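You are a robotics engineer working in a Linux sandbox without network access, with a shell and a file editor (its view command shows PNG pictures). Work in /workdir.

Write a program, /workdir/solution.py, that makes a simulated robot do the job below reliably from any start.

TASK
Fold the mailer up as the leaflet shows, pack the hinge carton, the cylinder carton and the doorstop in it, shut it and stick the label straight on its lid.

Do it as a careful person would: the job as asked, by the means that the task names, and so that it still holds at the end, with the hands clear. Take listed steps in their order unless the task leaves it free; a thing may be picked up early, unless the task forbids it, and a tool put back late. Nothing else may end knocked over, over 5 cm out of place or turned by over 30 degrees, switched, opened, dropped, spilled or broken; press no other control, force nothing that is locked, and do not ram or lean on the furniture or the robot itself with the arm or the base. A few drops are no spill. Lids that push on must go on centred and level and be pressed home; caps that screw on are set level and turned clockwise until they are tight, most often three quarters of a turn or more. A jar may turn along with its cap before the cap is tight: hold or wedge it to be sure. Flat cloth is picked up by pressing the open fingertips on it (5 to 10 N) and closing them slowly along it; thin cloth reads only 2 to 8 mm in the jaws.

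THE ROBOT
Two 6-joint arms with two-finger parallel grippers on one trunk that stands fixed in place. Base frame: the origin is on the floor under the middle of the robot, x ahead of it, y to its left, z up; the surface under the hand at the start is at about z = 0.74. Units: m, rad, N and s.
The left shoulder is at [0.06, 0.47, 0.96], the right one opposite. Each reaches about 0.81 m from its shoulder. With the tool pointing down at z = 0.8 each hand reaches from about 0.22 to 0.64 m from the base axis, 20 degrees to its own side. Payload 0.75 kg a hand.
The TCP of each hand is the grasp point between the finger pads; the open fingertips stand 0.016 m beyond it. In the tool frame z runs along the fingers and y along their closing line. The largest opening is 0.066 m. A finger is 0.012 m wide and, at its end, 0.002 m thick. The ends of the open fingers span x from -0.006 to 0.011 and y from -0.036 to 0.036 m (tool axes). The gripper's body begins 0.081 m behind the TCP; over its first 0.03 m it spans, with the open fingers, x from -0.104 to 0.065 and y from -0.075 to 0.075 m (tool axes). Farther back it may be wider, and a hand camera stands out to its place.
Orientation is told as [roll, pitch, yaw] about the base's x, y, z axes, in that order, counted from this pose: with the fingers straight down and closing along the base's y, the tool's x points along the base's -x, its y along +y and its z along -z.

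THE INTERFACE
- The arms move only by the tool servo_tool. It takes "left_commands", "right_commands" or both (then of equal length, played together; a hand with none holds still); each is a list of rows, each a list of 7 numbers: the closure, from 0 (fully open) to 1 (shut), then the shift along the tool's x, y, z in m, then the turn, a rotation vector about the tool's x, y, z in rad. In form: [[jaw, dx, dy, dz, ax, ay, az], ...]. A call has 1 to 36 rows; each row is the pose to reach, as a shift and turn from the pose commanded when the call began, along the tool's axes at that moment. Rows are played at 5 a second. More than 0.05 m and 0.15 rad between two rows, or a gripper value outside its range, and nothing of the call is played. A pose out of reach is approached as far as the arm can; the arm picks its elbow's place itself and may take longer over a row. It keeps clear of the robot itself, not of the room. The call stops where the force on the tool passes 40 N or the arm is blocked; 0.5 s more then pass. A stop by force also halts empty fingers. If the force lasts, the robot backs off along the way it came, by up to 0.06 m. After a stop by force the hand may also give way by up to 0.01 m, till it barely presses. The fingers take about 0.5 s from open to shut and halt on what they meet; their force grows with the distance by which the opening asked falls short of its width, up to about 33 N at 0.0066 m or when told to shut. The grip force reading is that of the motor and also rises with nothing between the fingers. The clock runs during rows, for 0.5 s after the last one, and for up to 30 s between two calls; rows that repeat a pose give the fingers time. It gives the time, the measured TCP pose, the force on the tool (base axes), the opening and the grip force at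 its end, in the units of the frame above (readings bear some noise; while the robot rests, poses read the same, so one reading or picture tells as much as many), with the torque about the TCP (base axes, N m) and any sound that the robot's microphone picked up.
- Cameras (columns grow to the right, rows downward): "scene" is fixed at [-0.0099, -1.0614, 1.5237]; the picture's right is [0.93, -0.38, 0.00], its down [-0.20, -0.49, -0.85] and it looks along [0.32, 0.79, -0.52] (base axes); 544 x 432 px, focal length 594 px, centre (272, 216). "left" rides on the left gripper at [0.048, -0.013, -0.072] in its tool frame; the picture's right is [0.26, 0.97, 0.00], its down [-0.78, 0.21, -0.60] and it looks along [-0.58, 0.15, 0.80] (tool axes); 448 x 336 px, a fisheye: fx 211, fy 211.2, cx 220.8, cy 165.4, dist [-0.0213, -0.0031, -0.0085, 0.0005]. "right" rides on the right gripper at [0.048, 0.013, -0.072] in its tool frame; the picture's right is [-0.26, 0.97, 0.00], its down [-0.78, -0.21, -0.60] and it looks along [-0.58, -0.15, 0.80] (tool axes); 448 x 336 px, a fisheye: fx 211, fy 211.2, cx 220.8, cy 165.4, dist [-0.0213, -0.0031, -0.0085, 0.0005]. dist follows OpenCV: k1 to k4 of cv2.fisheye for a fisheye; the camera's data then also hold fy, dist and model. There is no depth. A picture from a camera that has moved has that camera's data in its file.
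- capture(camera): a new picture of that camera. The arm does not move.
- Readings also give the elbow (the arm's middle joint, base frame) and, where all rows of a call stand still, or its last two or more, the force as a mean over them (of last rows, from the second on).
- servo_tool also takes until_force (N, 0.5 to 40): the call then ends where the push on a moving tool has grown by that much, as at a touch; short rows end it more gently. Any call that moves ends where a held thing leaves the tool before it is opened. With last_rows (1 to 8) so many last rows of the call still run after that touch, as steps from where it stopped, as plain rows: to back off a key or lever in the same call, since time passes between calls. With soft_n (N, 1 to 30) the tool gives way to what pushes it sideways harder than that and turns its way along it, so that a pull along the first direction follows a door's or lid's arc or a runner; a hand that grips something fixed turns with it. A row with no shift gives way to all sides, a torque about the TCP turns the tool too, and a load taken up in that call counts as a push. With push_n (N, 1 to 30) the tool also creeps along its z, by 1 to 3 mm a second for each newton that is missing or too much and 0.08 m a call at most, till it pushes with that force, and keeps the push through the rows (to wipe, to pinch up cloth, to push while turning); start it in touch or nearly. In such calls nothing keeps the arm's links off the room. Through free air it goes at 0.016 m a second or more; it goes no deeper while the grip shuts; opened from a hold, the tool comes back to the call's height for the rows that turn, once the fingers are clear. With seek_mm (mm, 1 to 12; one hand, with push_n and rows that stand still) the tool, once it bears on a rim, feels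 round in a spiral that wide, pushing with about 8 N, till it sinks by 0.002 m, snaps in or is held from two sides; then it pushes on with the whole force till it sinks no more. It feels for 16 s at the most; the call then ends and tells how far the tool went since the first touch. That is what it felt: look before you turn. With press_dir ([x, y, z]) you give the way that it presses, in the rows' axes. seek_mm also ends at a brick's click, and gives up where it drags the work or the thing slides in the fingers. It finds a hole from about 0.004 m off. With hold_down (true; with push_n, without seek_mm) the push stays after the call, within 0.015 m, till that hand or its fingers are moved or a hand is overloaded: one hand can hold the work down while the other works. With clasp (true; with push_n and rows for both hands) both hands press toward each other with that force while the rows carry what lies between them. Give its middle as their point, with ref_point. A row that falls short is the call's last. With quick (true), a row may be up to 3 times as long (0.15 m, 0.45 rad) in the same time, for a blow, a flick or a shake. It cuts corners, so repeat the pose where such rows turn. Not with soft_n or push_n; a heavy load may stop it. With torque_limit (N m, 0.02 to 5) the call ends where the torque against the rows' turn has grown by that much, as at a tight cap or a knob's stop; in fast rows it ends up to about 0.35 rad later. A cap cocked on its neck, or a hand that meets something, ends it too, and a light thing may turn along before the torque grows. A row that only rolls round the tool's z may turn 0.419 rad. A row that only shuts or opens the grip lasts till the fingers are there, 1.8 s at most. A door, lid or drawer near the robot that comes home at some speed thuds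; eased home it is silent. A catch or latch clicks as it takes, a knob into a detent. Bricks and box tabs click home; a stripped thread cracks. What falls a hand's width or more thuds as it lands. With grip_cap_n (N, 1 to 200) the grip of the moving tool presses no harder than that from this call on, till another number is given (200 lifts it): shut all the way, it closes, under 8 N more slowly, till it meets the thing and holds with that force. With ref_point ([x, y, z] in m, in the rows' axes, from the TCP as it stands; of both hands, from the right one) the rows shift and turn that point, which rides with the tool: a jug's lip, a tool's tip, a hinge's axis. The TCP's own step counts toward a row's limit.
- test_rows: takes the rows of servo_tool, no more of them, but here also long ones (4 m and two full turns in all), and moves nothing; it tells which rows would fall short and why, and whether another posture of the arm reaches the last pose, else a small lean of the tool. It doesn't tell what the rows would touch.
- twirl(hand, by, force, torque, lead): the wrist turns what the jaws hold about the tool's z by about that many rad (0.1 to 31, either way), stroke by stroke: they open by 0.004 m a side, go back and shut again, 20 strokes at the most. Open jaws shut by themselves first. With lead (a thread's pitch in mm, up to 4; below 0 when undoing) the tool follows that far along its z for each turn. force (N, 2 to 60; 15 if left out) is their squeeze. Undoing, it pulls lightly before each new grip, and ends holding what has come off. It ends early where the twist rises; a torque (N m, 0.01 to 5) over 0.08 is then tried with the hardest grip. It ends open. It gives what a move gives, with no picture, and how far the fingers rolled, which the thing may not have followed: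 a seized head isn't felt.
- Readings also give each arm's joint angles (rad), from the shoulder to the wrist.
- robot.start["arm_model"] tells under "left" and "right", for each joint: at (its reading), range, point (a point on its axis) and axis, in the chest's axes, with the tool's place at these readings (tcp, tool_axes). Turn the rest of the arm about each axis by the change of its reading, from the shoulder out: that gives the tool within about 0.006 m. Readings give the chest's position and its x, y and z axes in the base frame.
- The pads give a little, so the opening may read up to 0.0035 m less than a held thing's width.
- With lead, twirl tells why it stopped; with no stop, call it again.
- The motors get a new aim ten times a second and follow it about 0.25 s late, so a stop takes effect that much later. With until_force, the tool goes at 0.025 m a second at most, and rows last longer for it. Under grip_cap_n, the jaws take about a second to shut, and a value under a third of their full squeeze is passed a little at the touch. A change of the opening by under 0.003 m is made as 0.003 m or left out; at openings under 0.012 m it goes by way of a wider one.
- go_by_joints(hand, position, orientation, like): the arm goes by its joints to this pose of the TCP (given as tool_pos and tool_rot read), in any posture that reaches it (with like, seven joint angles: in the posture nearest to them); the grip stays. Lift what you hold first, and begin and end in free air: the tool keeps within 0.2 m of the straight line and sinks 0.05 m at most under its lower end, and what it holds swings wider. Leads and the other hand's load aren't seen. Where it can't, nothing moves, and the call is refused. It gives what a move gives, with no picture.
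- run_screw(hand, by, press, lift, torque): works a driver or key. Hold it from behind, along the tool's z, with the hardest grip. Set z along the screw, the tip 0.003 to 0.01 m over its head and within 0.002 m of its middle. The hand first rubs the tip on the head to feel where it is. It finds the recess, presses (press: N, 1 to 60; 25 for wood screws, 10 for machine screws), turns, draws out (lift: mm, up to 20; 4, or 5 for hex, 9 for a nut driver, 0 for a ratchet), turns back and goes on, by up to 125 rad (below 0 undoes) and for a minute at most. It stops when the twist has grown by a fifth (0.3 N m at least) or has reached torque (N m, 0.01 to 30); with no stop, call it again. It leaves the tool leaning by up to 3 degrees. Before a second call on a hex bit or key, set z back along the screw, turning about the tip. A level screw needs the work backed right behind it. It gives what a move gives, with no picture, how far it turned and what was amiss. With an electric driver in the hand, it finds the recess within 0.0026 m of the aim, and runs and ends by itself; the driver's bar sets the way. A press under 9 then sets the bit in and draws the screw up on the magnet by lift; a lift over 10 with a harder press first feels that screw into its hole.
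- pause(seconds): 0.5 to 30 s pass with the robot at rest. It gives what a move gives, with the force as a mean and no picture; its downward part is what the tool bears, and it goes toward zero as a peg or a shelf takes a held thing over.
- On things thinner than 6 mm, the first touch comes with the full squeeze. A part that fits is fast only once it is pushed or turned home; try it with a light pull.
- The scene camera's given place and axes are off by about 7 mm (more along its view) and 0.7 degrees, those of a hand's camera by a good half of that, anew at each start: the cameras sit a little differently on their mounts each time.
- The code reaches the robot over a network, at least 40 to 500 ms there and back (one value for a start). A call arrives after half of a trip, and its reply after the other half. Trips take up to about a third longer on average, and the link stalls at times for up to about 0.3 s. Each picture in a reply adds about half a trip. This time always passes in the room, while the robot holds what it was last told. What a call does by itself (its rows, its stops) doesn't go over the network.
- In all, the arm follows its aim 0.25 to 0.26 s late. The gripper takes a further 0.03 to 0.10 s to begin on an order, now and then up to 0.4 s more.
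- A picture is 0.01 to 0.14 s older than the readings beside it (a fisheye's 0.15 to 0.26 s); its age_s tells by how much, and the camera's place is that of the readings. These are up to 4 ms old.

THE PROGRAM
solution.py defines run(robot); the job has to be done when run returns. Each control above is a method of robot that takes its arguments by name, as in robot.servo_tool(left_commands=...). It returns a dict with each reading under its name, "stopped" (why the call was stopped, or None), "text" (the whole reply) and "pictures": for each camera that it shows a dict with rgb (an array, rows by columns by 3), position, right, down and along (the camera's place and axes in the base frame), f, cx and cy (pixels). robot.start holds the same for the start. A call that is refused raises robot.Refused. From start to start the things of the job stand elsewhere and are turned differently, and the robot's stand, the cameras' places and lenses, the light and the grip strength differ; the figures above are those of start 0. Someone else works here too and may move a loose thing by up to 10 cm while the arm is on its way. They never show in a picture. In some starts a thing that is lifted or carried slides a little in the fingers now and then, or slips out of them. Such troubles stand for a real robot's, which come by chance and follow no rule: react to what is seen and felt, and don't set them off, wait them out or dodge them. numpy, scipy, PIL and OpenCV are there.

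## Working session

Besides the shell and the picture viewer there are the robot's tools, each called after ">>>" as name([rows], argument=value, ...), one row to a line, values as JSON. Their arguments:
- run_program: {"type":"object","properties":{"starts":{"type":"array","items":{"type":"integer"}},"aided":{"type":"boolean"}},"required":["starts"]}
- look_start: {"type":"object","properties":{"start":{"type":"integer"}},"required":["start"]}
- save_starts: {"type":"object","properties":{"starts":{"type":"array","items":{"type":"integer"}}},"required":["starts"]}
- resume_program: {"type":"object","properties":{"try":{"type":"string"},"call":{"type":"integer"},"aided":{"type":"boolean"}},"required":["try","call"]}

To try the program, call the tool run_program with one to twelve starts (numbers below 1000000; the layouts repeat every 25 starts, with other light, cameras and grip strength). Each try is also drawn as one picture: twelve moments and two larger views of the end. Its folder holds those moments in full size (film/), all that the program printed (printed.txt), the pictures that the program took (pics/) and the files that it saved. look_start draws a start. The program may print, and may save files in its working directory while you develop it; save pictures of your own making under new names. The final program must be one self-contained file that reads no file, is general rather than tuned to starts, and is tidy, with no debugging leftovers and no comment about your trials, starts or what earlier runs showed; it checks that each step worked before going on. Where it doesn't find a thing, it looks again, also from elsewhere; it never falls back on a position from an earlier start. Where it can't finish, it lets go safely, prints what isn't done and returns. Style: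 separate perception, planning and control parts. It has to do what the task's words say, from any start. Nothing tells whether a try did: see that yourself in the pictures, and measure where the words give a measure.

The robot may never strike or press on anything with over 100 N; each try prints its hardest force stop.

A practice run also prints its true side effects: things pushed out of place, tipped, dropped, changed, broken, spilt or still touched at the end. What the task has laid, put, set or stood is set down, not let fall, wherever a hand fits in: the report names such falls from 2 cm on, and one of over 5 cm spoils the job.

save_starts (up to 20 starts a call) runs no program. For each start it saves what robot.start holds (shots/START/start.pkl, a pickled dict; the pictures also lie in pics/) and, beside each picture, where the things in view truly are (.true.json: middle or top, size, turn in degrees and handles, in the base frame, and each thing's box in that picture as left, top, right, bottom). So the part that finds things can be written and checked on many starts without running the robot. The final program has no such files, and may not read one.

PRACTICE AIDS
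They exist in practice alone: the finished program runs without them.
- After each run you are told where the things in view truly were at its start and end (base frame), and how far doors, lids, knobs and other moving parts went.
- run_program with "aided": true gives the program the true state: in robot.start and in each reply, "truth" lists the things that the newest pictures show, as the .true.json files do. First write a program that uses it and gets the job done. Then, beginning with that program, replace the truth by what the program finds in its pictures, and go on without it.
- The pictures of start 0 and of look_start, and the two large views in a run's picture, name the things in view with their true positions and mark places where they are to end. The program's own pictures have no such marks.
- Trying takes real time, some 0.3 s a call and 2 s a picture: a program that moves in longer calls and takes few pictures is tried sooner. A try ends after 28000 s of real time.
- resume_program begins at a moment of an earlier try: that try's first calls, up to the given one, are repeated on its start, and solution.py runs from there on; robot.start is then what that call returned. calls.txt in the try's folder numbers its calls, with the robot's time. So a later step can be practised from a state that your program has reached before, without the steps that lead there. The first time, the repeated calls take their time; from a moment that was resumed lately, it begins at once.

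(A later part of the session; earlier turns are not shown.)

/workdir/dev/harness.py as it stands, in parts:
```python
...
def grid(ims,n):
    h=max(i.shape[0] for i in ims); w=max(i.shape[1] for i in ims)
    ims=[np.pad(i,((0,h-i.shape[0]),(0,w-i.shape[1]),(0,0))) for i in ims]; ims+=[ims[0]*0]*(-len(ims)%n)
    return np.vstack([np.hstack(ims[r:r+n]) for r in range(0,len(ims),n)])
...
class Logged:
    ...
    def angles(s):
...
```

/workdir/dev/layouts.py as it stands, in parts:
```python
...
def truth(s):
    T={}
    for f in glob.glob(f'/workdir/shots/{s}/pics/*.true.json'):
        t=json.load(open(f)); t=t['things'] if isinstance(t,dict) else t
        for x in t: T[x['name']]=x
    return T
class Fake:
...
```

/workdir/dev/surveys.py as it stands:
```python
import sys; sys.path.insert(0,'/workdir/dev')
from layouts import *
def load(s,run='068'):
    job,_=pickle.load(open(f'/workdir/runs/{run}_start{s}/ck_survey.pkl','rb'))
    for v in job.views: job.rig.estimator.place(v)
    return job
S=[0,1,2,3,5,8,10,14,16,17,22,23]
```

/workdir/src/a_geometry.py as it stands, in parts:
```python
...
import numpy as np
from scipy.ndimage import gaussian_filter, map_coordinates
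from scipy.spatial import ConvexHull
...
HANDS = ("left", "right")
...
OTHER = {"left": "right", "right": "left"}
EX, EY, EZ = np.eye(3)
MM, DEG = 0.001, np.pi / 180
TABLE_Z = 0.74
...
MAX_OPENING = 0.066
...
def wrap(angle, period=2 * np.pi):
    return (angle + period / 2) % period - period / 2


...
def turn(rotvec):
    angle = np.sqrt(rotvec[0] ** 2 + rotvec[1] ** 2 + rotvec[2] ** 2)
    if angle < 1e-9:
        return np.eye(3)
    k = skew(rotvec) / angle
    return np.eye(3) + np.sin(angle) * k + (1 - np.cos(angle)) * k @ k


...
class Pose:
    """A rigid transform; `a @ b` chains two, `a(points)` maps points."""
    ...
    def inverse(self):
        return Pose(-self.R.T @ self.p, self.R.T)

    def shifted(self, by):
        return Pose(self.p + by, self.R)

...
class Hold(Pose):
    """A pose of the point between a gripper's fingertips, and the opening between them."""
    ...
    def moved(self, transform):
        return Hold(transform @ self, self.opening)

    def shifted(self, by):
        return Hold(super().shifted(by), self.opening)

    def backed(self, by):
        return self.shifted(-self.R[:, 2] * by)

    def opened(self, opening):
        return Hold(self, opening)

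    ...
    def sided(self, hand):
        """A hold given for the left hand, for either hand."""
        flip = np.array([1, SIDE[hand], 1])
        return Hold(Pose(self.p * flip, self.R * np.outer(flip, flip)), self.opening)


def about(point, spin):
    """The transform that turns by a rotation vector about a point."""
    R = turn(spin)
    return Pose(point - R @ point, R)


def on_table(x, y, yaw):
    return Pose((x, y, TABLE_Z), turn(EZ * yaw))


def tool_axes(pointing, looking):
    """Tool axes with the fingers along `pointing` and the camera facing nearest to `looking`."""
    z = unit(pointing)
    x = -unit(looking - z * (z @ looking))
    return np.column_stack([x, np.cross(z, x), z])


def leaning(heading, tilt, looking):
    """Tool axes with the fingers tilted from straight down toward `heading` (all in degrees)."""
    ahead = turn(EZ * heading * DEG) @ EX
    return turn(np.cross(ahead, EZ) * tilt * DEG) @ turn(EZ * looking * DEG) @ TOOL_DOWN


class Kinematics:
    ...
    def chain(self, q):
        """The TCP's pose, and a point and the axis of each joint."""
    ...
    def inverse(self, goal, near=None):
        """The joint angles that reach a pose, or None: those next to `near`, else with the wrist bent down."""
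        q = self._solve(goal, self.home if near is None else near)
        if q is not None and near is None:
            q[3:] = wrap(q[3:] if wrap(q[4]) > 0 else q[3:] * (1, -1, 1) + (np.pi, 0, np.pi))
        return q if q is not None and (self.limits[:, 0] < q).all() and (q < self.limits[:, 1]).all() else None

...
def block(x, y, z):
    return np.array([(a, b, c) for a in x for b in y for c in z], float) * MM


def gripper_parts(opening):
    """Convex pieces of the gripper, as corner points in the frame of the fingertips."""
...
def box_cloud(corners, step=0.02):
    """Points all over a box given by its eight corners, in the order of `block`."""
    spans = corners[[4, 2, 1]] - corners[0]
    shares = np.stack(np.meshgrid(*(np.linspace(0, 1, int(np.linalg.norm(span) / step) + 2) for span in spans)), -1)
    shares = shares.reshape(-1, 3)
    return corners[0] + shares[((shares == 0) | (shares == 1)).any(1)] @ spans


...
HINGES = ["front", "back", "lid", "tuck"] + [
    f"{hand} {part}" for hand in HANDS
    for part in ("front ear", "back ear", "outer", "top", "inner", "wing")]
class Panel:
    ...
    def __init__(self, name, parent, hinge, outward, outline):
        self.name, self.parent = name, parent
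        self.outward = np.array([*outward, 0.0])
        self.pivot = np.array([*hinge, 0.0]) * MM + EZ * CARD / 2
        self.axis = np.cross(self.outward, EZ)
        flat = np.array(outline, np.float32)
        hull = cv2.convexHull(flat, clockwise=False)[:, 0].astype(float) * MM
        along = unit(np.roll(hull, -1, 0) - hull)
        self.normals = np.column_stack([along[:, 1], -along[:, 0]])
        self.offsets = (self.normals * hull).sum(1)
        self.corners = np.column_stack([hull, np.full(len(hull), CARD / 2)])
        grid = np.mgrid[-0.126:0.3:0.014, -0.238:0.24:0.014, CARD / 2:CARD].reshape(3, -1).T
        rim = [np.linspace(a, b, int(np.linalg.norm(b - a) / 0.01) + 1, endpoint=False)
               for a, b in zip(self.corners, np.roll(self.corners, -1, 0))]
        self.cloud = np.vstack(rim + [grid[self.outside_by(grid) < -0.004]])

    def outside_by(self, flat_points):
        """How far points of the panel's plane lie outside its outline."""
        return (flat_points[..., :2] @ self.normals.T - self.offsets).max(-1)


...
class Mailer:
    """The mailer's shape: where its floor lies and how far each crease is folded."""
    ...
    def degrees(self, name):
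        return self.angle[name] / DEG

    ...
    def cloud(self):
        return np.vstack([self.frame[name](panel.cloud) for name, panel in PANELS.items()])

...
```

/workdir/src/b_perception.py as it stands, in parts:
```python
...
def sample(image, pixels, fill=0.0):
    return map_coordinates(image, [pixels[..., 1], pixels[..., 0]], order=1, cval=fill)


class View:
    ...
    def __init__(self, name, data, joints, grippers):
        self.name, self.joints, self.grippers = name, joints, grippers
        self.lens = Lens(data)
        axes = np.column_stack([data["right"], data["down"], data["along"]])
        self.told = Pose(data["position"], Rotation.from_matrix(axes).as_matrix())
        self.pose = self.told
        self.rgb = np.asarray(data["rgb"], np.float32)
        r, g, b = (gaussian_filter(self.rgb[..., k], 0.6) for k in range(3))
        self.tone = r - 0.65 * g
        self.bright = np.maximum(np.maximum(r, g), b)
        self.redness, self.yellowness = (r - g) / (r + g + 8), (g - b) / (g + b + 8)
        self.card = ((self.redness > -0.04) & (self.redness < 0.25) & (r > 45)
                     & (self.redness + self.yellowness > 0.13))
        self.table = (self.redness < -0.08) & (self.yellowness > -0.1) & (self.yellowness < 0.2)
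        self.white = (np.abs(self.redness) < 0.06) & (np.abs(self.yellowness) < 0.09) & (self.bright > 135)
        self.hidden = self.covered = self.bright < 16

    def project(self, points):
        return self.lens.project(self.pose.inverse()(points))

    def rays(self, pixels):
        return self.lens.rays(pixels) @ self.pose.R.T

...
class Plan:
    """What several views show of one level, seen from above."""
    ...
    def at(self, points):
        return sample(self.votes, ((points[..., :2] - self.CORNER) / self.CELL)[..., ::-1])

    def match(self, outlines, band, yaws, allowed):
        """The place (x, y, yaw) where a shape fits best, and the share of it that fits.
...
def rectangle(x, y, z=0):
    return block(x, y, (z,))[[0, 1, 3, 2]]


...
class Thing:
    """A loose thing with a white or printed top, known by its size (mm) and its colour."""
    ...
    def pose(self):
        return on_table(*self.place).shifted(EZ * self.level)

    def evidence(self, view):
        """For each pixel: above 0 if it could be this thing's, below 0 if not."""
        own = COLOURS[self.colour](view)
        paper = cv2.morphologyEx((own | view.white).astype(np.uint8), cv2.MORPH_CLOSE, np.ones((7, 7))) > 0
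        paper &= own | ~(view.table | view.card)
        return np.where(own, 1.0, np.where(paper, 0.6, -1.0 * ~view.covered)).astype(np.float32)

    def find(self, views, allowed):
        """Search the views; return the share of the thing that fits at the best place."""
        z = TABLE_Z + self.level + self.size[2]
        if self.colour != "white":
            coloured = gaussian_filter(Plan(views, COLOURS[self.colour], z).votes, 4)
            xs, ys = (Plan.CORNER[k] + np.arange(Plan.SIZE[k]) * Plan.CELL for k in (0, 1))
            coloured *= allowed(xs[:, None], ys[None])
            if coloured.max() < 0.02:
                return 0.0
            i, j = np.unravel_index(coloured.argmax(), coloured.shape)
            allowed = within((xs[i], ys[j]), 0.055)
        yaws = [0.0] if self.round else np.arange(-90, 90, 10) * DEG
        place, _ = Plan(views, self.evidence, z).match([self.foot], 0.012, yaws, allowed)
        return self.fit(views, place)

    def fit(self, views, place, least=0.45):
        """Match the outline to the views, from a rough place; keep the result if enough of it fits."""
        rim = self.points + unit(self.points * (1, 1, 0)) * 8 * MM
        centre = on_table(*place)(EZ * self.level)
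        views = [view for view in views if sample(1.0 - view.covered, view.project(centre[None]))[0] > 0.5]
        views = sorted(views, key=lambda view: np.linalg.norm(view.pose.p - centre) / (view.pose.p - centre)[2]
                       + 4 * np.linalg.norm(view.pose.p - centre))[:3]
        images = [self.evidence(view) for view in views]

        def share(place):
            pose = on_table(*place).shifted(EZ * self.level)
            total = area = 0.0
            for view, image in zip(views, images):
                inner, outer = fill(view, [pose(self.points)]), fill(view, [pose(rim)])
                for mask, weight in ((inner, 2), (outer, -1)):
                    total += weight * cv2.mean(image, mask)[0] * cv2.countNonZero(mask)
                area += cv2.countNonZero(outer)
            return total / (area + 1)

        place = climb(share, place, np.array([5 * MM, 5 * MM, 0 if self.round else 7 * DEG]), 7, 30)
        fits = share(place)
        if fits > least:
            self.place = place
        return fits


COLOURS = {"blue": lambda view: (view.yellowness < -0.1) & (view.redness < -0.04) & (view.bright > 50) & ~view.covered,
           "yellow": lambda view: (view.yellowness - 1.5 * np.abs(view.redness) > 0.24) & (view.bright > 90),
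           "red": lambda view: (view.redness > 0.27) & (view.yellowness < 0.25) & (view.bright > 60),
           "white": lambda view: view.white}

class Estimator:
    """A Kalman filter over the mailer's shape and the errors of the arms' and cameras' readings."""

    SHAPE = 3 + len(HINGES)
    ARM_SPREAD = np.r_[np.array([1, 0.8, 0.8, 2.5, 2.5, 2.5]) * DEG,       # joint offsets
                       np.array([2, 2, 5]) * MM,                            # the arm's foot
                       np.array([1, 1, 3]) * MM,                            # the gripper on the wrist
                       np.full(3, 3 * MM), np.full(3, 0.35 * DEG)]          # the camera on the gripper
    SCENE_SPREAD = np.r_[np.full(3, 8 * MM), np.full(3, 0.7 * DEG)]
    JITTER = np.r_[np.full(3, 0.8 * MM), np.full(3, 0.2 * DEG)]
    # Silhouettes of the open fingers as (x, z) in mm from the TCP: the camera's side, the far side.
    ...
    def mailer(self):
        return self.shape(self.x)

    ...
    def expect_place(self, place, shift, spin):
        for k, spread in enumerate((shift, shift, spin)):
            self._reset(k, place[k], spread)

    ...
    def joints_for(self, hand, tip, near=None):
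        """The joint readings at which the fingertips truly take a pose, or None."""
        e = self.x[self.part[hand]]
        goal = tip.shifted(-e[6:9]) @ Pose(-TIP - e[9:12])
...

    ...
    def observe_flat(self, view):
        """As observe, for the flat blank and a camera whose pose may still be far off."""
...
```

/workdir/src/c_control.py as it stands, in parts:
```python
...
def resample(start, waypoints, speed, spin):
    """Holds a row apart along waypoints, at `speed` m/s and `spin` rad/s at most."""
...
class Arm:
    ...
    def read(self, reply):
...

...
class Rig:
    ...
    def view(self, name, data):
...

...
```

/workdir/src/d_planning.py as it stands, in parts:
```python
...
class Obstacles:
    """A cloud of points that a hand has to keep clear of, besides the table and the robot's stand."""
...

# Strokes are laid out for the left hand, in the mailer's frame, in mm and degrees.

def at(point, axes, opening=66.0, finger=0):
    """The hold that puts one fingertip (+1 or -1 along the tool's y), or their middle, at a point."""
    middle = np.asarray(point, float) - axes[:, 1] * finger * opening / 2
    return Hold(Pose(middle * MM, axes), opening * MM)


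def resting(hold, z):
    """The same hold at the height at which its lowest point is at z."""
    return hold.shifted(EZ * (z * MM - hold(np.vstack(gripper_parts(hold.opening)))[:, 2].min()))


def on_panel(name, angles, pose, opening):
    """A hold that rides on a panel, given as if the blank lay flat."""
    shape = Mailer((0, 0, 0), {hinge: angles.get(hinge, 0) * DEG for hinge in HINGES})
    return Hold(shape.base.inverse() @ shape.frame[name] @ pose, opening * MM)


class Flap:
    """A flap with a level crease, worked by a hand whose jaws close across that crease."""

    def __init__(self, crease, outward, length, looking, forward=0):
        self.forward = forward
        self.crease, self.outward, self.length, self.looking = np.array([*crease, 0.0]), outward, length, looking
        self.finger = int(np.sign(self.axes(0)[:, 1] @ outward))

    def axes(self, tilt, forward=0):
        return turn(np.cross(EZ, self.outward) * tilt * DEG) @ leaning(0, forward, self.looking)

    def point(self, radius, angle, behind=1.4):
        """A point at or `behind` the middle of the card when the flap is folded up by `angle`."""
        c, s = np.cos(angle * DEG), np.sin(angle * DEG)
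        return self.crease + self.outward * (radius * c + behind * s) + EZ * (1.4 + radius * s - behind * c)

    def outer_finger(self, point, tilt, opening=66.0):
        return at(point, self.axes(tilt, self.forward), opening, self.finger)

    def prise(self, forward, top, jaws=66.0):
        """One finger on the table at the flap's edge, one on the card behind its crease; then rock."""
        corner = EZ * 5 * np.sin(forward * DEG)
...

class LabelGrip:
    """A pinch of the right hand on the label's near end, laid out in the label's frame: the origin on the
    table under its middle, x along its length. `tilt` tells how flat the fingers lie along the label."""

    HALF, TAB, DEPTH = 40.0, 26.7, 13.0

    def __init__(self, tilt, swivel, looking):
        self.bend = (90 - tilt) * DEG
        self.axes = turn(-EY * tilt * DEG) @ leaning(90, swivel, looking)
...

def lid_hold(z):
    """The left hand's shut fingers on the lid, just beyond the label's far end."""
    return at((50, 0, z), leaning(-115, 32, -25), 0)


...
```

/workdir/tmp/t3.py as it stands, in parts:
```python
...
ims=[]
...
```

View /workdir/tmp/a.png

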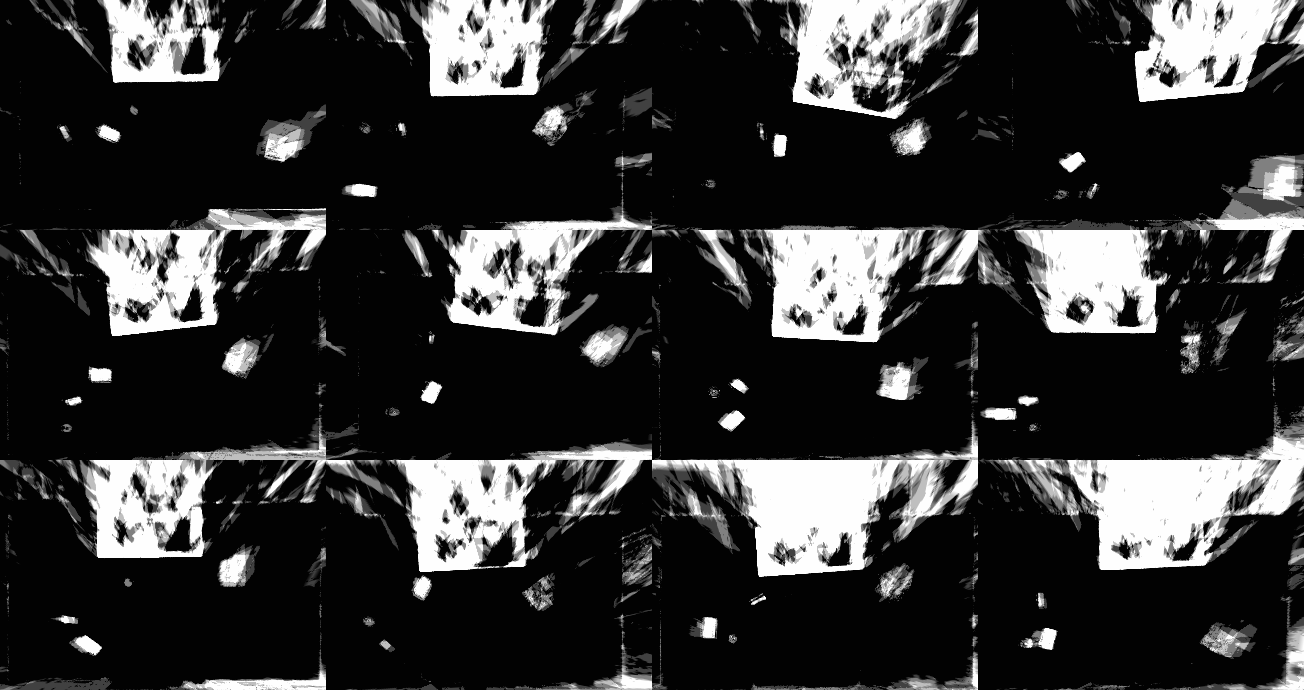

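```bash
cd /workdir && python - <<'E'
p='src/b_perception.py'; s=open(p).read()
s=s.replace('''        self.white = (np.abs(self.redness) < 0.06) & (np.abs(self.yellowness) < 0.09) & (self.bright > 135)
''','''        lit = np.clip(np.median(np.r_[self.bright[self.table], 130]) * 1.1, 120, 215)
        self.white = (np.abs(self.redness) < 0.06) & (np.abs(self.yellowness) < 0.09) & (self.bright > lit)
''')
a=s.index('    def evidence(self, view):'); b=s.index('    def fit(self, views, place')
s=s[:a]+'''    def evidence(self, view):
        """For each pixel: 1 if it could be this thing's, -1 if not, 0 if a gripper covers it."""
        own = COLOURS[self.colour](view)
        paper = cv2.morphologyEx((own | view.white).astype(np.uint8), cv2.MORPH_CLOSE, np.ones((7, 7))) > 0
        return np.where(own | (paper & ~view.table), 1.0, -1.0 * ~view.covered).astype(np.float32)

    def find(self, views, allowed):
        """Search the views; return the share of the thing that fits at the best place."""
        z = TABLE_Z + self.level + self.size[2]
        colour = Plan(views, lambda view: COLOURS[self.colour](view) - 0.5 * view.table, z)
        colour.votes = gaussian_filter(colour.votes.clip(0, 1), 5)

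        def likely(x, y):
            return allowed(x, y) & (colour.at(np.stack(np.broadcast_arrays(x, y), -1)) > 0.03)

        yaws = [0.0] if self.round else np.arange(-90, 90, 10) * DEG
        place, share = Plan(views, self.evidence, z).match([self.foot], 0.012, yaws, likely)
        return self.fit(views, place) if share > 0 else 0.0

'''+s[b:]
s=s.replace('''

class Estimator:''','''
LEAFLET_FOOT = rectangle((0, 24), (-212, 212))


def find_leaflet(views):
    """Where the leaflet's lower edge meets the table (x, y, yaw), and the share of it that fits."""
    plan = Plan(views, lambda view: view.white * 1.0 - 2 * view.table)
    plan.votes = np.where(plan.votes < -1, -1.0, plan.votes.clip(0, 1))
    return plan.match([LEAFLET_FOOT], 0.02, np.arange(-24, 25, 1.5) * DEG,
                      lambda x, y: (x > 0.5) & (x < 0.9) & (np.abs(y) < 0.4))


class Estimator:''')
open(p,'w').write(s)
p='tmp/t3.py'; s=open(p).read()
a=s.index('    P=Plan')
s=s[:a]+'''    pl,sh=find_leaflet(V); F=on_table(*pl); best=[]
    W=[v for v in V if abs(v.rays(v.lens.centre)[0])>.3][:8]
    for lean in range(0,50,4):
        g=np.mgrid[.01:.2:.004,-.2:.2:.004].reshape(2,-1); P=F(np.c_[g[0]*np.sin(lean*DEG),g[1],g[0]*np.cos(lean*DEG)])
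        I=np.array([np.where(sample(1.-v.covered,v.project(P))>.9,sample(v.white*1.,v.project(P)),np.nan) for v in W]); best.append((np.nanmean(np.nanvar(I,0)),lean))
    print('   leaflet',pl*[1e3,1e3,57.3],round(sh,2),'lean',min(best)[1])
    P=Plan(V,lambda v:v.white*1.0-(v.table|v.card)); im=(P.votes.clip(-2,2)*63+128).astype(np.uint8)[...,None].repeat(3,2)
    cv2.polylines(im,[((F(LEAFLET_FOOT)[:,:2]-P.CORNER)/P.CELL)[:,::-1].round().astype(np.int32)],True,(0,0,255)); ims.append(im[180:300,110:-110][::-1,::-1])
cv2.imwrite('tmp/a.png',grid(ims,6))
'''
open(p,'w').write(s)
E
python -W ignore tmp/t3.py
```

```text
0  | 0.59   2.9   0.5  -0.4 | 0.77   0.8   0.6   1.7 | 0.72  -3.3   0.6   0.0 | 0.89   0.8   3.2  -0.4 2.8
   leaflet [746.  -14.    1.5] 0.46 lean 28
1  | 0.72   3.0  -4.4  -1.3 | 0.85   1.8  -7.3  -0.6 | 0.82   5.3  -6.1   0.0 | 0.81  -5.1  -4.0  -0.7 2.2
   leaflet [690.   22.    1.5] 0.48 lean 28
2  | 0.79   7.7  -6.8  -0.9 | 0.76   6.2  -9.2   2.1 | 0.89   8.2  -4.2   0.0 | 0.90  -1.4  -4.6  -0.5 2.2
   leaflet [ 630. -118.   -9.] 0.47 lean 28
3  | 0.72   3.1  -3.2  -0.3 | 0.84   3.0  -4.1   0.2 | 0.86   2.6  -2.4   0.0 | 0.92   4.8  -1.6  -0.1 2.2
   leaflet [ 682. -198.    6.] 0.43 lean 28
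5  | 0.66  -4.4   2.1   1.7 | 0.82  -5.8   0.4   0.9 | 0.88  -6.2   1.1   0.0 | 0.89   0.8   5.5   0.0 2.3
   leaflet [670.  -6.   6.] 0.44 lean 28
8  | 0.78   0.1   3.1   0.6 | 0.71  -3.6   2.1  -1.7 | 0.85  -2.0   3.2   0.0 | 0.89  -1.1   6.2  -0.8 2.3
   leaflet [678.  -58.   -7.5] 0.44 lean 28
10  | 0.81   0.0  -1.7  -0.2 | 0.77  -1.6   0.3  -1.1 | 0.88   1.5   1.2   0.0 | 0.91   2.7   1.9  -0.0 2.5
   leaflet [634. -38.  -3.] 0.45 lean 28
14  | 0.51   1.3  -1.0   1.6 | 0.80   0.5  -3.6  -1.4 | 0.86   2.3  -1.4   0.0 | 0.67   6.6   2.2   0.6 2.7
   leaflet [662. 154.   0.] 0.46 lean 24
16  | 0.54   0.1  -1.9   2.8 | 0.82   3.0  -3.3   0.6 | 0.88   3.8  -3.8   0.0 | 0.86   2.4   0.1  -0.3 2.7
   leaflet [682.   50.    1.5] 0.49 lean 28
17  | 0.76   4.1  -1.9  -1.6 | 0.88   2.9  -0.1  -0.1 | 0.90   4.7   0.8   0.0 | 0.83   1.4  -3.4   0.2 2.5
   leaflet [634.  66.   3.] 0.45 lean 28
22  | 0.75  -1.2  -2.3  -0.8 | 0.91  -0.1  -1.0   0.3 | 0.91  -0.5  -2.3   0.0 | 0.88  -0.9  -3.0  -0.8 2.3
   leaflet [618.   14.    4.5] 0.48 lean 28
23  | 0.81   5.8  -3.0  -0.5 | 0.67   6.7  -5.3  -1.0 | 0.90   8.1  -0.5   0.0 | 0.91  -2.4  -0.5  -0.0 2.1
   leaflet [638. -50.   3.] 0.45 lean 28
```

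View /workdir/tmp/a.png

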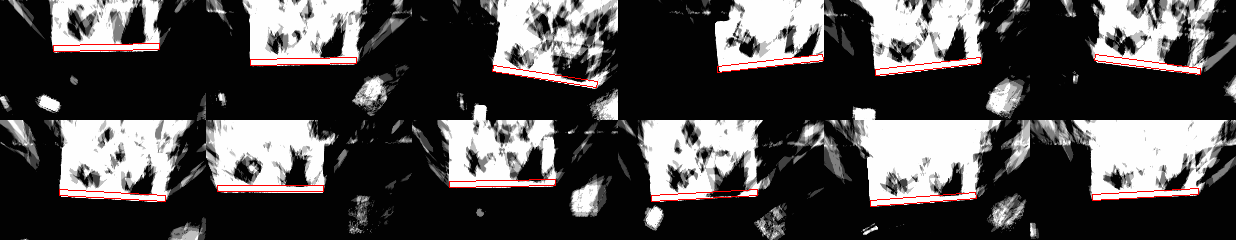

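```bash
cd /workdir && cp src/d_planning.py tmp/d_planning_old.py && python - <<'E'
p='src/a_geometry.py'; s=open(p).read()
s=s.replace("from scipy.ndimage import gaussian_filter, map_coordinates","from scipy.ndimage import distance_transform_edt, gaussian_filter, map_coordinates")
s=s.replace('''        self.cloud = np.vstack(rim + [grid[self.outside_by(grid) < -0.004]])
''','''        self.outline = np.vstack([side[::4] for side in rim])
        self.cloud = np.vstack(rim + [grid[self.outside_by(grid) < -0.004]])
''')
open(p,'w').write(s)

p='src/d_planning.py'; s=open(p).read()
head=s[:s.index('# Strokes are laid out')]
head+='''def comfortable(estimator, hand, q, slack=0.0):
    """Whether joint readings keep the arm off its limits and its forearm off the robot's stand."""
    if q is None or q[2] < 0.27 + slack or abs(q[4]) < 0.25 or np.abs(q[[3, 5]]).max() > 3.0 - slack:
        return False
    joints = estimator.kinematics[hand].chain(q)[1]
    forearm = np.linspace(joints[2], joints[4], 12)
    return np.maximum(forearm[:, 0] - Obstacles.STAND_X, forearm[:, 2] - Obstacles.STAND_Z).min() > 0.04


def reaches(estimator, hand, holds, slack=0.0):
    """Whether an arm can go through these holds, one after the other."""
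    q = None
    for hold in holds:
        q = estimator.joints_for(hand, hold, q)
        if not comfortable(estimator, hand, q, slack):
            return False
    return True


def leaflet_cloud(place):
    board = on_table(*place) @ Pose(R=turn(EY * 26 * DEG))
    return board(box_cloud(block((0, 0), (-215, 215), (0, 310))))


def feeder_cloud(label_place):
    body, tongue = block((-19, 108), (-62, 62), (0, 76)), block((-40, -19), (-31, 31), (75, 76))
    return on_table(*label_place)(np.vstack([box_cloud(body, 0.012), box_cloud(tongue, 0.012)]))


def thing_cloud(thing):
    x, y, z = thing.size / MM / (2, 2, 1)
    return thing.pose(thing.points if thing.round else box_cloud(block((-x, x), (-y, y), (0, z)), 0.008))


STAND_CLOUD = box_cloud(block((160, 160), (-500, 500), (740, 845)), 0.015)


class Stage:
    """The room that a stage of the work takes round the mailer. `strokes` lists (hand, holds)."""

    CELL, CORNER, SIZE = 6 * MM, np.array([-0.33, -0.48, 0.0]), (126, 160, 36)

    def __init__(self, strokes, shapes, best):
        self.best = np.array(best, float)
        self.strokes = [(hand, [hold.sided(hand) for hold in holds]) for hand, holds in strokes]
        points = [shape.cloud() - EZ * TABLE_Z for shape in shapes]
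        shares = np.linspace(0, 1, 5)[:, None, None, None]
        fingers, body = gripper_parts(0)[:4], np.vstack([box_cloud(part, 0.01) for part in gripper_parts(0)[4:]])
        fingers = [(part[:, None] * shares + part[None] * (1 - shares)).reshape(-1, 3) for part in fingers]
        for _, holds in self.strokes:
            for hold in holds[:1] + resample(holds[0], holds[1:] or holds, 0.08, 0.5):
                spread = [finger + EY * side * hold.opening / 2 for finger, side in zip(fingers, (1, 1, -1, -1))]
                points.append(hold(np.vstack(spread + [body])))
        free = np.ones(self.SIZE, bool)
        cells = np.round((np.vstack(points) - self.CORNER) / self.CELL).astype(int)
        cells[:, 2] = cells[:, 2].clip(0)
        free[tuple(cells[((cells >= 0) & (cells < self.SIZE)).all(1)].T)] = False
        self.distance = (distance_transform_edt(free) * self.CELL).astype(np.float32)

    def clearance(self, place, points):
        """How near the work comes to some points, with the mailer at a place."""
        cells = (on_table(*place).inverse()(points) - self.CORNER) / self.CELL
        return map_coordinates(self.distance, cells.T + [[0], [0], [1e-3]], order=1, cval=0.1).min(initial=0.1)

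    def workable(self, estimator, place, slack=0.0):
        base = on_table(*place)
        return all(reaches(estimator, hand, [hold.moved(base) for hold in holds], slack) for hand, holds in self.strokes)

    def site(self, estimator, fixed, loose=()):
        """The best place for this stage and its cost, given clouds of fixed and of loose things."""
        fixed, rated = np.vstack([STAND_CLOUD, *fixed]), []
        for place in np.mgrid[0.285:0.41:0.01, -0.08:0.19:0.015, -30:31:5].reshape(3, -1).T * (1, 1, DEG):
            room = self.clearance(place, fixed)
            if room > 0.008:
                cost = np.linalg.norm((place - self.best) / (0.03, 0.07, 20 * DEG)) + max(0.026 - room, 0) / 0.005
                rated.append((cost + sum(0.3 * (self.clearance(place, cloud) < 0.02) for cloud in loose), *place))
        for cost, *place in sorted(rated)[:400]:
            if self.workable(estimator, place, 0.1):
                return np.array(place), cost
        return None, np.inf


'''
head+='''# Strokes are laid out for the left hand, in the mailer's frame, in mm and degrees.

def at(point, axes, opening=66.0, finger=0):
    """The hold that puts one fingertip (+1 or -1 along the tool's y), or their middle, at a point."""
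    middle = np.asarray(point, float) - axes[:, 1] * finger * opening / 2
    return Hold(Pose(middle * MM, axes), opening * MM)


def lowest(hold):
    return hold(np.vstack(gripper_parts(hold.opening)))[:, 2].min()


def resting(hold, z):
    """The same hold at the height at which its lowest point is at z."""
    return hold.shifted(EZ * (z * MM - lowest(hold)))


def folded(angles):
    """The mailer in its own frame (on the table), with some creases folded by degrees."""
    return Mailer((0, 0, 0), {hinge: angles.get(hinge, 0) * DEG for hinge in HINGES})


def on_panel(name, angles, point, axes=np.eye(3)):
    """A pose that rides on a panel, given as if the blank lay flat."""
    shape = folded(angles)
    return shape.base.inverse() @ shape.frame[name] @ Pose(np.array(point) * MM, axes)


LOOKOUTS = [at((370, 340, 230), leaning(0, 0, 0)), at((450, 320, 210), leaning(0, 0, -50))]
CALIBRATION = [at(point, leaning(*lean)) for point, lean in (
    ((0, 170, 170), (0, 0, -20)), ((-20, 160, 110), (-60, 30, -90)), ((20, 150, 100), (-90, 30, -20)),
    ((90, 130, 110), (-30, 25, -140)), ((-50, 140, 80), (0, 15, 10)))]
VIEWPOINTS = [at((-45, 150, 160), leaning(-70, 15, -60)), at((-60, 190, 120), leaning(-60, 30, -40)),
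              at((0, 200, 150), leaning(-90, 20, -100))]
PADS = [at((x, y, 2.8), leaning(0, 0, looking)) for x, y in ((0, 125), (35, 135), (30, 200), (95, 128), (190, 112))
        for looking in (-20, 20, -60)]
INNER_WALL_HOLD = resting(at((0, 212, 0), leaning(-90, 8, 90)), 2.8)


class Flap:
    """A flap whose crease runs along x, worked by a hand whose jaws close across that crease."""

    def __init__(self, crease, length, looking):
        self.crease, self.length, self.looking = np.array([*crease, 0.0]), length, looking
        self.finger = int(np.sign(self.axes(0)[1, 1]))

    def axes(self, tilt, forward=0):
        return turn(-EX * tilt * DEG) @ leaning(0, forward, self.looking)

    def point(self, radius, angle, behind=1.4):
        """A point at or `behind` the middle of the card when the flap is folded up by `angle`."""
        c, s = np.cos(angle * DEG), np.sin(angle * DEG)
        return self.crease + EY * (radius * c + behind * s) + EZ * (1.4 + radius * s - behind * c)


class WallFold:
    """The front or back wall is folded by one of its ears: the ear is prised off the table,
    a finger scoops it up, and the jaws lead it round, well past upright, as the card springs back."""

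    ANGLES = (0, 22, 44, 66, 88, 110, 132, 146)
    EAR_BEND = (45, 45, 30, 15, 0, -15, -30, -38)
    SWIVEL = {"back": (0, 15, 30, 45, 45, 45, 45, 45), "front": (-8, 10, 29, 43, 47, 52, 52, 52)}

    def __init__(self, wall):
        self.wall, self.sign = wall, 1 if wall == "back" else -1
        self.ear = Flap((self.sign * 95, 100), 55.4, 180 if wall == "back" else 0)
        self.approach, self.touch, self.rock, self.clear = self._prise(15 if wall == "back" else 0)

        def finger(radius, angle, tilt):
            return at(self.ear.point(radius, angle), self.ear.axes(tilt, self.SWIVEL[wall][0]), 30, self.ear.finger)

        self.scoop = [resting(finger(55.4 + gap, 0, 42), z) for gap, z in ((15, 45), (13, 7), (10, -0.5), (-6, -0.5))]
        self.lift = [finger(*row, 45) for row in ((49, 15), (48, 28), (42, 38), (28, 44))] + [self.fork(0, 5)]
        self.fold = [self.fork(angle, 5) for angle in (*range(11, 133, 11), 139, 146)]
        self.ease = [self.fork(angle, 10) for angle in (132, 110, 88, 77)]
        out = self.fork(77, 14)
        self.leave = [out, out.backed(0.045), out.backed(0.045).shifted(EZ * 0.06)]

    def _prise(self, forward):
        """One finger on the table at the ear's edge, one on the card behind its crease; then rock."""
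        flap = Flap(self.ear.crease[:2], 55.4, 0)
        corner = EZ * 5 * np.sin(forward * DEG)
        anchor = flap.crease + EY * (flap.length + 1 - 66) + EZ * 2.8

        def edge(gap, z):
            return at(flap.point(flap.length + gap, 0) + EZ * z + corner, flap.axes(7, forward), 66, flap.finger)

        def rocked(angle):
            span = flap.point(flap.length + 1, angle) - anchor
            axes = flap.axes(-np.arctan2(span[2], span[1]) / DEG, forward)
            return at(anchor + corner, axes, np.linalg.norm(span), -flap.finger).opened(0.056)

        rock = [rocked(angle) for angle in np.linspace(0, 35, 8)]
        last = rock[-1].opened(MAX_OPENING)
        return [edge(12, 70), edge(8, 8)], [edge(5, -1), edge(-1, -1)], rock, [last.backed(0.03), last.shifted(EZ * 0.08)]

    def fork(self, angle, opening):
        """The hold on the ear with its wall at `angle`."""
        bend, swivel = (np.interp(angle, self.ANGLES, table) for table in (self.EAR_BEND, self.SWIVEL[self.wall]))
        axes = turn(-EZ * self.sign * swivel * DEG) @ leaning(-90, 90, self.ear.looking)
        ear = f"left {self.wall} ear"
        return Hold(on_panel(ear, {self.wall: angle, ear: bend}, (self.sign * 97, 126, 1.4), axes), opening * MM)

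    def strokes(self, hand):
        return [(hand, self.scoop + self.lift + self.fold + self.ease + self.leave),
                (hand, self.approach + self.touch + self.rock + self.clear),
                (OTHER[hand], [INNER_WALL_HOLD.shifted(EZ * 0.07), INNER_WALL_HOLD])]


def sweep(flap, angles, point, axes, last):
    """Shut fingers push a flap round from behind to the angle `last`: the way there and the way back."""
    def key(angle, behind):
        return Hold(Pose(on_panel(flap, {**angles, flap: angle}, (*point, -behind)).p, axes), 0.0)

    first = key(0, 35)
    push = [key(angle, np.interp(angle, (10, 90), (14, 3))) for angle in np.linspace(10, last, 7)]
    return [first.backed(0.05), first] + push, [push[-3], push[-4], push[-4].backed(0.07)]


def ear_sweep(wall, wall_angle, last):
    point, axes = ((90, 141), leaning(-90, 42, 180)) if wall == "back" else ((-90, 141), leaning(-92, 45, 0))
    return sweep(f"left {wall} ear", {wall: wall_angle}, point, axes, last)


def wing_sweep(last):
    return sweep("left wing", {"back": 89}, (196, 134), leaning(-72, 55, 180), last)


def front_hold(x=-61.5, z=36, opening=0):
    """The hold on the front wall from above."""
    return at((x, 58, z), leaning(0, 0, 90), opening)


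FRONT_TAKE = [front_hold(-80, 90, 66), front_hold(-80, 36, 66), front_hold(-66, 36, 8)]
FRONT_LIFT = front_hold(z=84)


def front_leave(x):
    """Let go of the front wall, which is going to stand with its top edge near x."""
    return [front_hold(x / 2 - 31, 40, 30), front_hold(x, 45, 56), front_hold(x, 130, 56)]


def ear_clamp(wall_angle, ear_angle):
    """Level fingers bear on the back ear's corner and draw its wall up, till they lie across both ears."""
    x, y, z = on_panel("left back ear", {"back": wall_angle, "left back ear": ear_angle}, (107.4, 155.4, 1.4)).p / MM
    axes = leaning(-90, 75, -90)
    bearing = np.array([x - 8, y, z + 9 * np.tan(max(wall_angle - 60, 0) * DEG)])
    return at(bearing - axes @ (13, 0, -38), axes, 4)


class SideFold:
    """A side is scooped up while the other hand tilts the mailer, stood up and rolled over the ears.
    Then the jaws close on the double wall and rock it, till its tabs drop into their slots."""

    def __init__(self):
        side = Flap((0, 103.2), 129.4, 0)

        def outer_finger(radius, angle, tilt, forward):
            return at(side.point(radius, angle, 2) - EX * 10, side.axes(tilt, forward), 50, side.finger)

        def inner_finger(y, z, tilt, forward, opening):
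            return at((-7, y, z), side.axes(tilt, forward), opening, -side.finger)

        def under(radius, angle, tilt=40, forward=0):
            return inner_finger(*side.point(radius, angle, 4)[1:], tilt, forward, 8)

        def rolled(angle, radius, tilt, opening):
            c, s = np.cos(angle * DEG), np.sin(angle * DEG)
            return inner_finger(103.2 - 3.5 * (1 - c) - radius * s + 3 * c, 64.6 + 3.5 * s + radius * c + 3 * s,
                                tilt, 22, opening)

        self.first_scoop = [outer_finger(*row, 38, 0) for row in ((150, 25), (146, 5.5), (114, 7), (113, 18), (113, 32))]
        self.crease = [outer_finger(113, *row) for row in ((46, 35, 3), (60, 28, 10), (74, 22, 18), (88, 20, 22))]
        self.back_off = [outer_finger(*row) for row in ((113, 65, 24, 15), (113, 45, 30, 8), (160, 40, 30, 8))]
        self.low_scoop = [under(*row) for row in ((146, 30), (144, 9), (123, 9), (122, 20), (122, 30))]
        self.high_scoop = [under(*row) for row in ((152, 35), (148, 12), (120, 15), (120, 30))]
        self.stand = [under(120, 45, 40, 2), under(118, 60, 30, 10), under(117, 75, 22, 18), rolled(0, 54, 20, 8)]
        self.roll = [rolled(*row) for row in ((25, 52, 18, 8), (50, 49, 15, 25), (75, 47, 10, 55), (100, 47, 5, 60),
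                                              (120, 49, 0, 56), (138, 52, 0, 45), (152, 54, 0, 36))]
        low, *self.rock = (at((-7, 99.8, 17), side.axes(tilt, 22), 0) for tilt in (0, -6, -12, 6, -12))
        self.squeeze = [low.shifted(-EY * 0.005).opened(0.018), low]
        self.hold = low.shifted(EZ * 0.015)
        self.leave = [self.hold.opened(0.036), self.hold.opened(0.036).backed(0.075)]
        self.tilt = [self.hold.moved(about(EY * 0.1046, -EX * angle * DEG)) for angle in (4, 8, 12)]

    def strokes(self, hand):
        rolling = self.stand + self.roll + self.squeeze + self.rock + self.leave
        clamp = [ear_clamp(angle, 82) for angle in (50, 70, 92)]
        return [(hand, self.low_scoop + rolling), (OTHER[hand], self.high_scoop + rolling),
                (OTHER[hand], [clamp[0].shifted(EZ * 0.05 + EY * 0.03)] + clamp),
                (hand, self.first_scoop + self.crease + self.back_off), (hand, FRONT_TAKE), (OTHER[hand], FRONT_TAKE)]


def on_tuck(lid, tuck, radius, y, behind=-1.4):
    """A point of the tuck flap, `radius` from its crease."""
    return on_panel("tuck", {"back": 89, "lid": lid, "tuck": tuck}, (244.3 + radius, y, -behind)).p / MM


def on_lid(lid, radius, y):
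    """A point of the lid's outer face, `radius` from its crease."""
    return on_panel("lid", {"back": 89, "lid": lid}, (124.7 + radius, y, 0)).p / MM


def top_pinch(lid):
    """The way to a pinch from above on the upright tuck flap, deep enough to take in the lid's edge."""
    above, down = (at(on_tuck(lid, 0, radius, 62), leaning(0, lid - 1, -90), 50) for radius in (20, -8))
    return [above.shifted(EY * 0.065), above, down]


def tuck_pinch(lid, tuck, opening, y=78):
    """The hold on the tuck flap from its side."""
    return at(on_tuck(lid, tuck, 26, y), turn(-EY * (lid + tuck - 1) * DEG) @ tool_axes(-EY, -EZ), opening)


TUCK_TAKE = [tuck_pinch(0, 0, 30, y) for y in (125, 95, 78)]
TUCK_FOLD = [tuck_pinch(*angles, 0) for angles in ((15, 20), (30, 55), (42, 95), (52, 65), (61, 45), (45, 42), (32, 44))]
TUCK_LEAVE = [tuck_pinch(32, 44, 14), tuck_pinch(32, 44, 14, 125)]
TUCK_VIEW = at((-60, 130, 190), leaning(-60, 25, -90), 60)
BACKSTOP = [at((67 + gap, 28, 33), tool_axes(np.array([-0.38, -0.6, -0.7]), EX), 54) for gap in (14, -2)]


def lid_cradle(lid, tuck):
    """One finger folds the tuck flap and leads it in behind the front wall; the other shuts the lid."""
    def axes(tilt):
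        return turn(-EY * tilt * DEG) @ leaning(-90, 14, -90)

    def both(lid, tuck, radius, tilt, opening):
        return at(on_tuck(lid, tuck, radius, -16, 1), axes(tilt), opening, -1)

    first = both(lid, tuck, 36, 20, 50)
    fold = [both(*row) for row in ((43, 50, 38, 24, 50), (51, 60, 38, 28, 50), (53, 74, 38, 32, 50),
                                   (54, 90, 38, 36, 50), (55, 106, 38, 40, 46), (56, 122, 38, 42, 38),
                                   (63, 121, 37, 42, 36), (69, 114, 33, 42, 36))]
    shut = [at(on_lid(angle, 90, -16), axes(tilt), 40, 1) for angle, tilt in ((76, 25), (84, 5), (91, -5))]
    return [first.shifted(EZ * 0.02), first] + fold, shut


def in_box(y, z, opening=0.0, pitch=5):
    """A hold inside the open box, with the camera turned away from the lid."""
    return at((2, y, z), leaning(0, pitch, 180), opening)


'''
head+=s[s.index('class LabelGrip:'):s.index('def lid_hold')]
head+='''LABEL_SPOT = Pose((0, -0.02, 0))
LID_LEVEL = 64.4
LID_HOLD = resting(at((50, 0, 0), leaning(-115, 32, -25), 0), LID_LEVEL)
DABS = [resting(at((x, 0, 0), leaning(0, 12, 0), opening), LID_LEVEL)
        for x, opening in ((0, 8), (0, 42), (-20, 8), (-32, 42), (28, 42), (28, 8))]

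SIDES = {"front": 89, "back": 89, **{f"{hand} {part}": angle for hand in HANDS for part, angle in (
    ("front ear", 90), ("back ear", 90), ("outer", 90), ("top", 81), ("inner", 99))}}
SHUT_LID = {"lid": 91, "tuck": 89, "left wing": 89, "right wing": 89}


def back_wall_stage(hand):
    shapes = [folded({"back": angle}) for angle in (0, 15, 30, 45)]
    return Stage(WallFold("back").strokes(hand), shapes, (0.35, 0, 0))


def tray_stage(hand, first_side):
    """From the front wall, folded by `hand`, to both sides, the first of them by `first_side`."""
    ears = [(side, sum(ear_sweep(wall, angle, 165), [])) for side in HANDS for wall, angle in (("front", 60), ("back", 48))]
    holder = [(hand, [INNER_WALL_HOLD])]
    strokes = WallFold("front").strokes(hand) + SideFold().strokes(first_side) + ears + holder
    return Stage(strokes, [folded({"back": 48, "lid": -8})], (0.365, 0, 0))


def box_stage():
    strokes = [("right", sum(lid_cradle(27, 45), [])), ("left", BACKSTOP), ("right", TUCK_TAKE + TUCK_FOLD + TUCK_LEAVE),
               ("left", [LID_HOLD.moved(LABEL_SPOT)]), ("left", [in_box(-43, 5, 50, 8), in_box(38, 5, 60, 8)])]
    strokes += [(hand, holds) for hand in HANDS for holds in (top_pinch(0), wing_sweep(174)[0], SideFold().leave)]
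    return Stage(strokes, [folded(SIDES)], (0.365, 0, 0))
'''
open(p,'w').write(head)
E
cat > tmp/t3.py <<'E'
import sys; sys.path.insert(0,'/workdir/dev')
from surveys import *
t=time.time(); ST={'bL':back_wall_stage('left'),'bR':back_wall_stage('right'),'tLR':tray_stage('left','right'),'tLL':tray_stage('left','left'),'box':box_stage()}; print(time.time()-t)
rig=Rig(Fake(21))
for k,st in ST.items():
    B=on_table(*st.best); print(k,[int(reaches(rig.estimator,h,[x.moved(B) for x in H])) for h,H in st.strokes],[int(reaches(rig.estimator,h,[x.moved(B) for x in H],.1)) for h,H in st.strokes],st.clearance(st.best,STAND_CLOUD))
LF={}
for s in range(25):
    r=Fake(s); rig=Rig(r); T=truth(s); m=T['mailer']; pl=[*m['centre'][:2],wrap((m['yaw']+90)*DEG)]; rig.estimator.expect_place(pl,.001,.001)
    V=[rig.view(n,r.start['pictures'][n]) for n in HANDS]
    for v in V: rig.estimator.observe_flat(v)
    LF[s]=find_leaflet(V)[0]
pickle.dump(LF,open('tmp/leaflets.pkl','wb')); print({s:(LF[s]*[1e3,1e3,57.3]).round().astype(int).tolist() for s in LF})
print([s for s in range(25) if not all(n in truth(s) for n in ('label','hinge carton','cylinder carton','doorstop'))])
E
python tmp/t3.py
```

```text
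0.5844488143920898
bL [1, 1, 1] [1, 1, 1] 0.06400028
bR [1, 1, 1] [1, 1, 1] 0.06400028
tLR [1, 1, 1, 1, 1, 1, 1, 1, 1, 1, 1, 1, 1, 1] [1, 1, 1, 1, 1, 1, 1, 1, 1, 1, 1, 1, 1, 1] 0.037034187
tLL [1, 1, 1, 1, 1, 1, 1, 1, 1, 1, 1, 1, 1, 1] [1, 1, 1, 1, 1, 1, 1, 1, 1, 1, 1, 1, 1, 1] 0.037034187
box [1, 1, 1, 1, 1, 1, 1, 1, 1, 1, 1] [1, 1, 1, 1, 1, 1, 1, 1, 1, 1, 1] 0.03764622
{0: [738, -14, 2], 1: [698, 22, 0], 2: [626, -110, -9], 3: [682, -202, 5], 4: [626, -74, 5], 5: [666, -10, 5], 6: [694, -154, 2], 7: [674, -2, 3], 8: [678, -58, -8], 9: [586, 206, 24], 10: [626, -46, -5], 11: [630, -46, -2], 12: [630, -18, 2], 13: [670, -30, 0], 14: [654, 154, -2], 15: [626, -2, 0], 16: [546, 182, 24], 17: [634, -14, 3], 18: [614, 74, 5], 19: [674, -146, 6], 20: [694, 62, 5], 21: [714, -86, -14], 22: [618, -50, 3], 23: [638, -46, 3], 24: [722, 98, 2]}
[]
```

```bash
cd /workdir && cat > tmp/t3.py <<'E'
import sys; sys.path.insert(0,'/workdir/dev')
from surveys import *
LF=pickle.load(open('tmp/leaflets.pkl','rb')); LF[9]=np.array([.76,-.05,0]); LF[16]=np.array([.682,.05,.026]); pickle.dump(LF,open('tmp/leaflets.pkl','wb'))
ST={'bL':back_wall_stage('left'),'tLR':tray_stage('left','right'),'tLL':tray_stage('left','left'),'box':box_stage()}
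rig=Rig(Fake(21))
for s in range(25):
    T=truth(s); l=T['label']; lp=[*l['centre'][:2],wrap((l['yaw']+90)*DEG)]; fixed=[leaflet_cloud(LF[s]),feeder_cloud(lp)]; loose=[]
    for n,sz in (('hinge carton',(85,52,18)),('cylinder carton',(75,42,20)),('doorstop',(38,38,20))):
        th=Thing(n,sz,'red'); th.place=[*T[n]['centre'][:2],T[n]['yaw']*DEG]; loose.append(thing_cloud(th))
    out=''; t=time.time()
    for k,st in ST.items():
        p,c=st.site(rig.estimator,fixed,loose)
        out+=f' | {k} '+('NONE' if p is None else '%3.0f %3.0f %3.0f c%.1f r%2.0f i%d'%(*(p*[1e3,1e3,57.3]),c,st.clearance(p,np.vstack(fixed))*1e3,sum(st.clearance(p,x)<.02 for x in loose)))
    print('%2d'%s,out,'%.0fs'%(time.time()-t))
E
python tmp/t3.py
```

```text
 0  | bL 345 -20  -5 c0.7 r75 i1 | tLR 375  10  -5 c0.7 r36 i1 | tLL 375  10  -5 c0.7 r33 i1 | box 365  -5   0 c0.1 r77 i0 3s
 1  | bL 345  40   0 c0.6 r36 i0 | tLR NONE | tLL NONE | box 365  -5   0 c0.1 r27 i0 7s
 2  | bL 315  55   0 c2.0 r26 i2 | tLR NONE | tLL NONE | box 365  -5   0 c0.4 r35 i1 41s
 3  | bL 335  -5   0 c1.1 r30 i2 | tLR 365  -5   0 c1.0 r26 i3 | tLL 365  -5   0 c1.0 r26 i3 | box 365  -5   0 c0.1 r81 i0 2s
 4  | bL 305  -5   0 c4.6 r10 i0 | tLR NONE | tLL NONE | box 365  -5   0 c0.1 r26 i0 24s
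 5  | bL 335  -5   0 c1.0 r25 i1 | tLR NONE | tLL NONE | box 365  -5   0 c0.1 r26 i0 23s
 6  | bL 345  -5  -5 c0.6 r39 i1 | tLR 365  -5   0 c0.7 r32 i2 | tLL 365  -5   0 c1.0 r32 i3 | box 365  -5   0 c0.1 r84 i0 3s
 7  | bL 335  25  -5 c1.0 r30 i1 | tLR NONE | tLL NONE | box 365  -5   0 c0.1 r26 i0 37s
 8  | bL 345  10   0 c0.5 r33 i1 | tLR 365  -5   0 c0.4 r47 i1 | tLL 365  -5   0 c0.7 r47 i2 | box 365  -5   0 c0.1 r100 i0 3s
 9  | bL 345  -5  -5 c0.3 r52 i0 | tLR 365  -5   0 c0.4 r41 i1 | tLL 365  -5   0 c0.4 r41 i1 | box 365  -5   0 c0.1 r100 i0 3s
10  | bL 315  70  -5 c3.6 r19 i2 | tLR NONE | tLL NONE | box 365  10   0 c0.1 r26 i0 13s
11  | bL 305  -5   0 c3.5 r25 i2 | tLR 365  -5   0 c0.7 r41 i2 | tLL 365  -5   0 c1.0 r40 i3 | box 365  -5   0 c0.1 r65 i0 2s
12  | bL 305  -5   0 c3.5 r23 i2 | tLR 345  25   0 c2.8 r20 i1 | tLL 345  25   0 c3.1 r20 i2 | box 365  -5   0 c0.1 r58 i0 22s
13  | bL 345  10   0 c0.7 r25 i1 | tLR 365  10  -5 c4.4 r 9 i2 | tLL 365  10  -5 c4.4 r 9 i2 | box 365  -5   0 c0.1 r51 i0 24s
14  | bL 325  40   0 c1.2 r25 i0 | tLR NONE | tLL NONE | box 365  -5  -5 c0.3 r27 i0 3s
15  | bL 305  -5   0 c3.2 r21 i1 | tLR 385  10 -10 c4.3 r12 i2 | tLL 385  10 -10 c4.2 r12 i2 | box 365  -5   0 c0.1 r59 i0 43s
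16  | bL 345 -20  -5 c0.7 r28 i1 | tLR 345  25   0 c2.8 r18 i1 | tLL 345  25   0 c2.8 r18 i1 | box 365  -5   0 c0.1 r68 i0 10s
17  | bL 305  55   0 c3.1 r22 i0 | tLR NONE | tLL NONE | box 365  10  -5 c0.3 r26 i0 3s
18  | bL 305  -5   0 c4.4 r12 i0 | tLR NONE | tLL NONE | box 365  -5   0 c0.1 r27 i0 26s
19  | bL 325  -5   0 c1.1 r27 i1 | tLR NONE | tLL NONE | box 365  -5   0 c0.1 r34 i0 43s
20  | bL 355  25 -10 c0.6 r32 i0 | tLR NONE | tLL NONE | box 365  10  -5 c0.3 r26 i0 9s
21  | bL 345  -5  -5 c0.3 r62 i0 | tLR 355  10   0 c2.9 r16 i2 | tLL 345  25   0 c3.1 r24 i2 | box 365  -5   0 c0.1 r60 i0 25s
22  | bL 295  -5   0 c5.2 r17 i0 | tLR NONE | tLL NONE | box 365  -5   0 c0.1 r29 i0 26s
23  | bL 305 145   0 c4.6 r22 i2 | tLR NONE | tLL NONE | box 355  25 -10 c2.6 r17 i0 11s
24  | bL 345  10   0 c0.2 r63 i0 | tLR 375  10 -10 c4.4 r10 i2 | tLL NONE | box 365  -5   0 c0.1 r62 i0 26s
```

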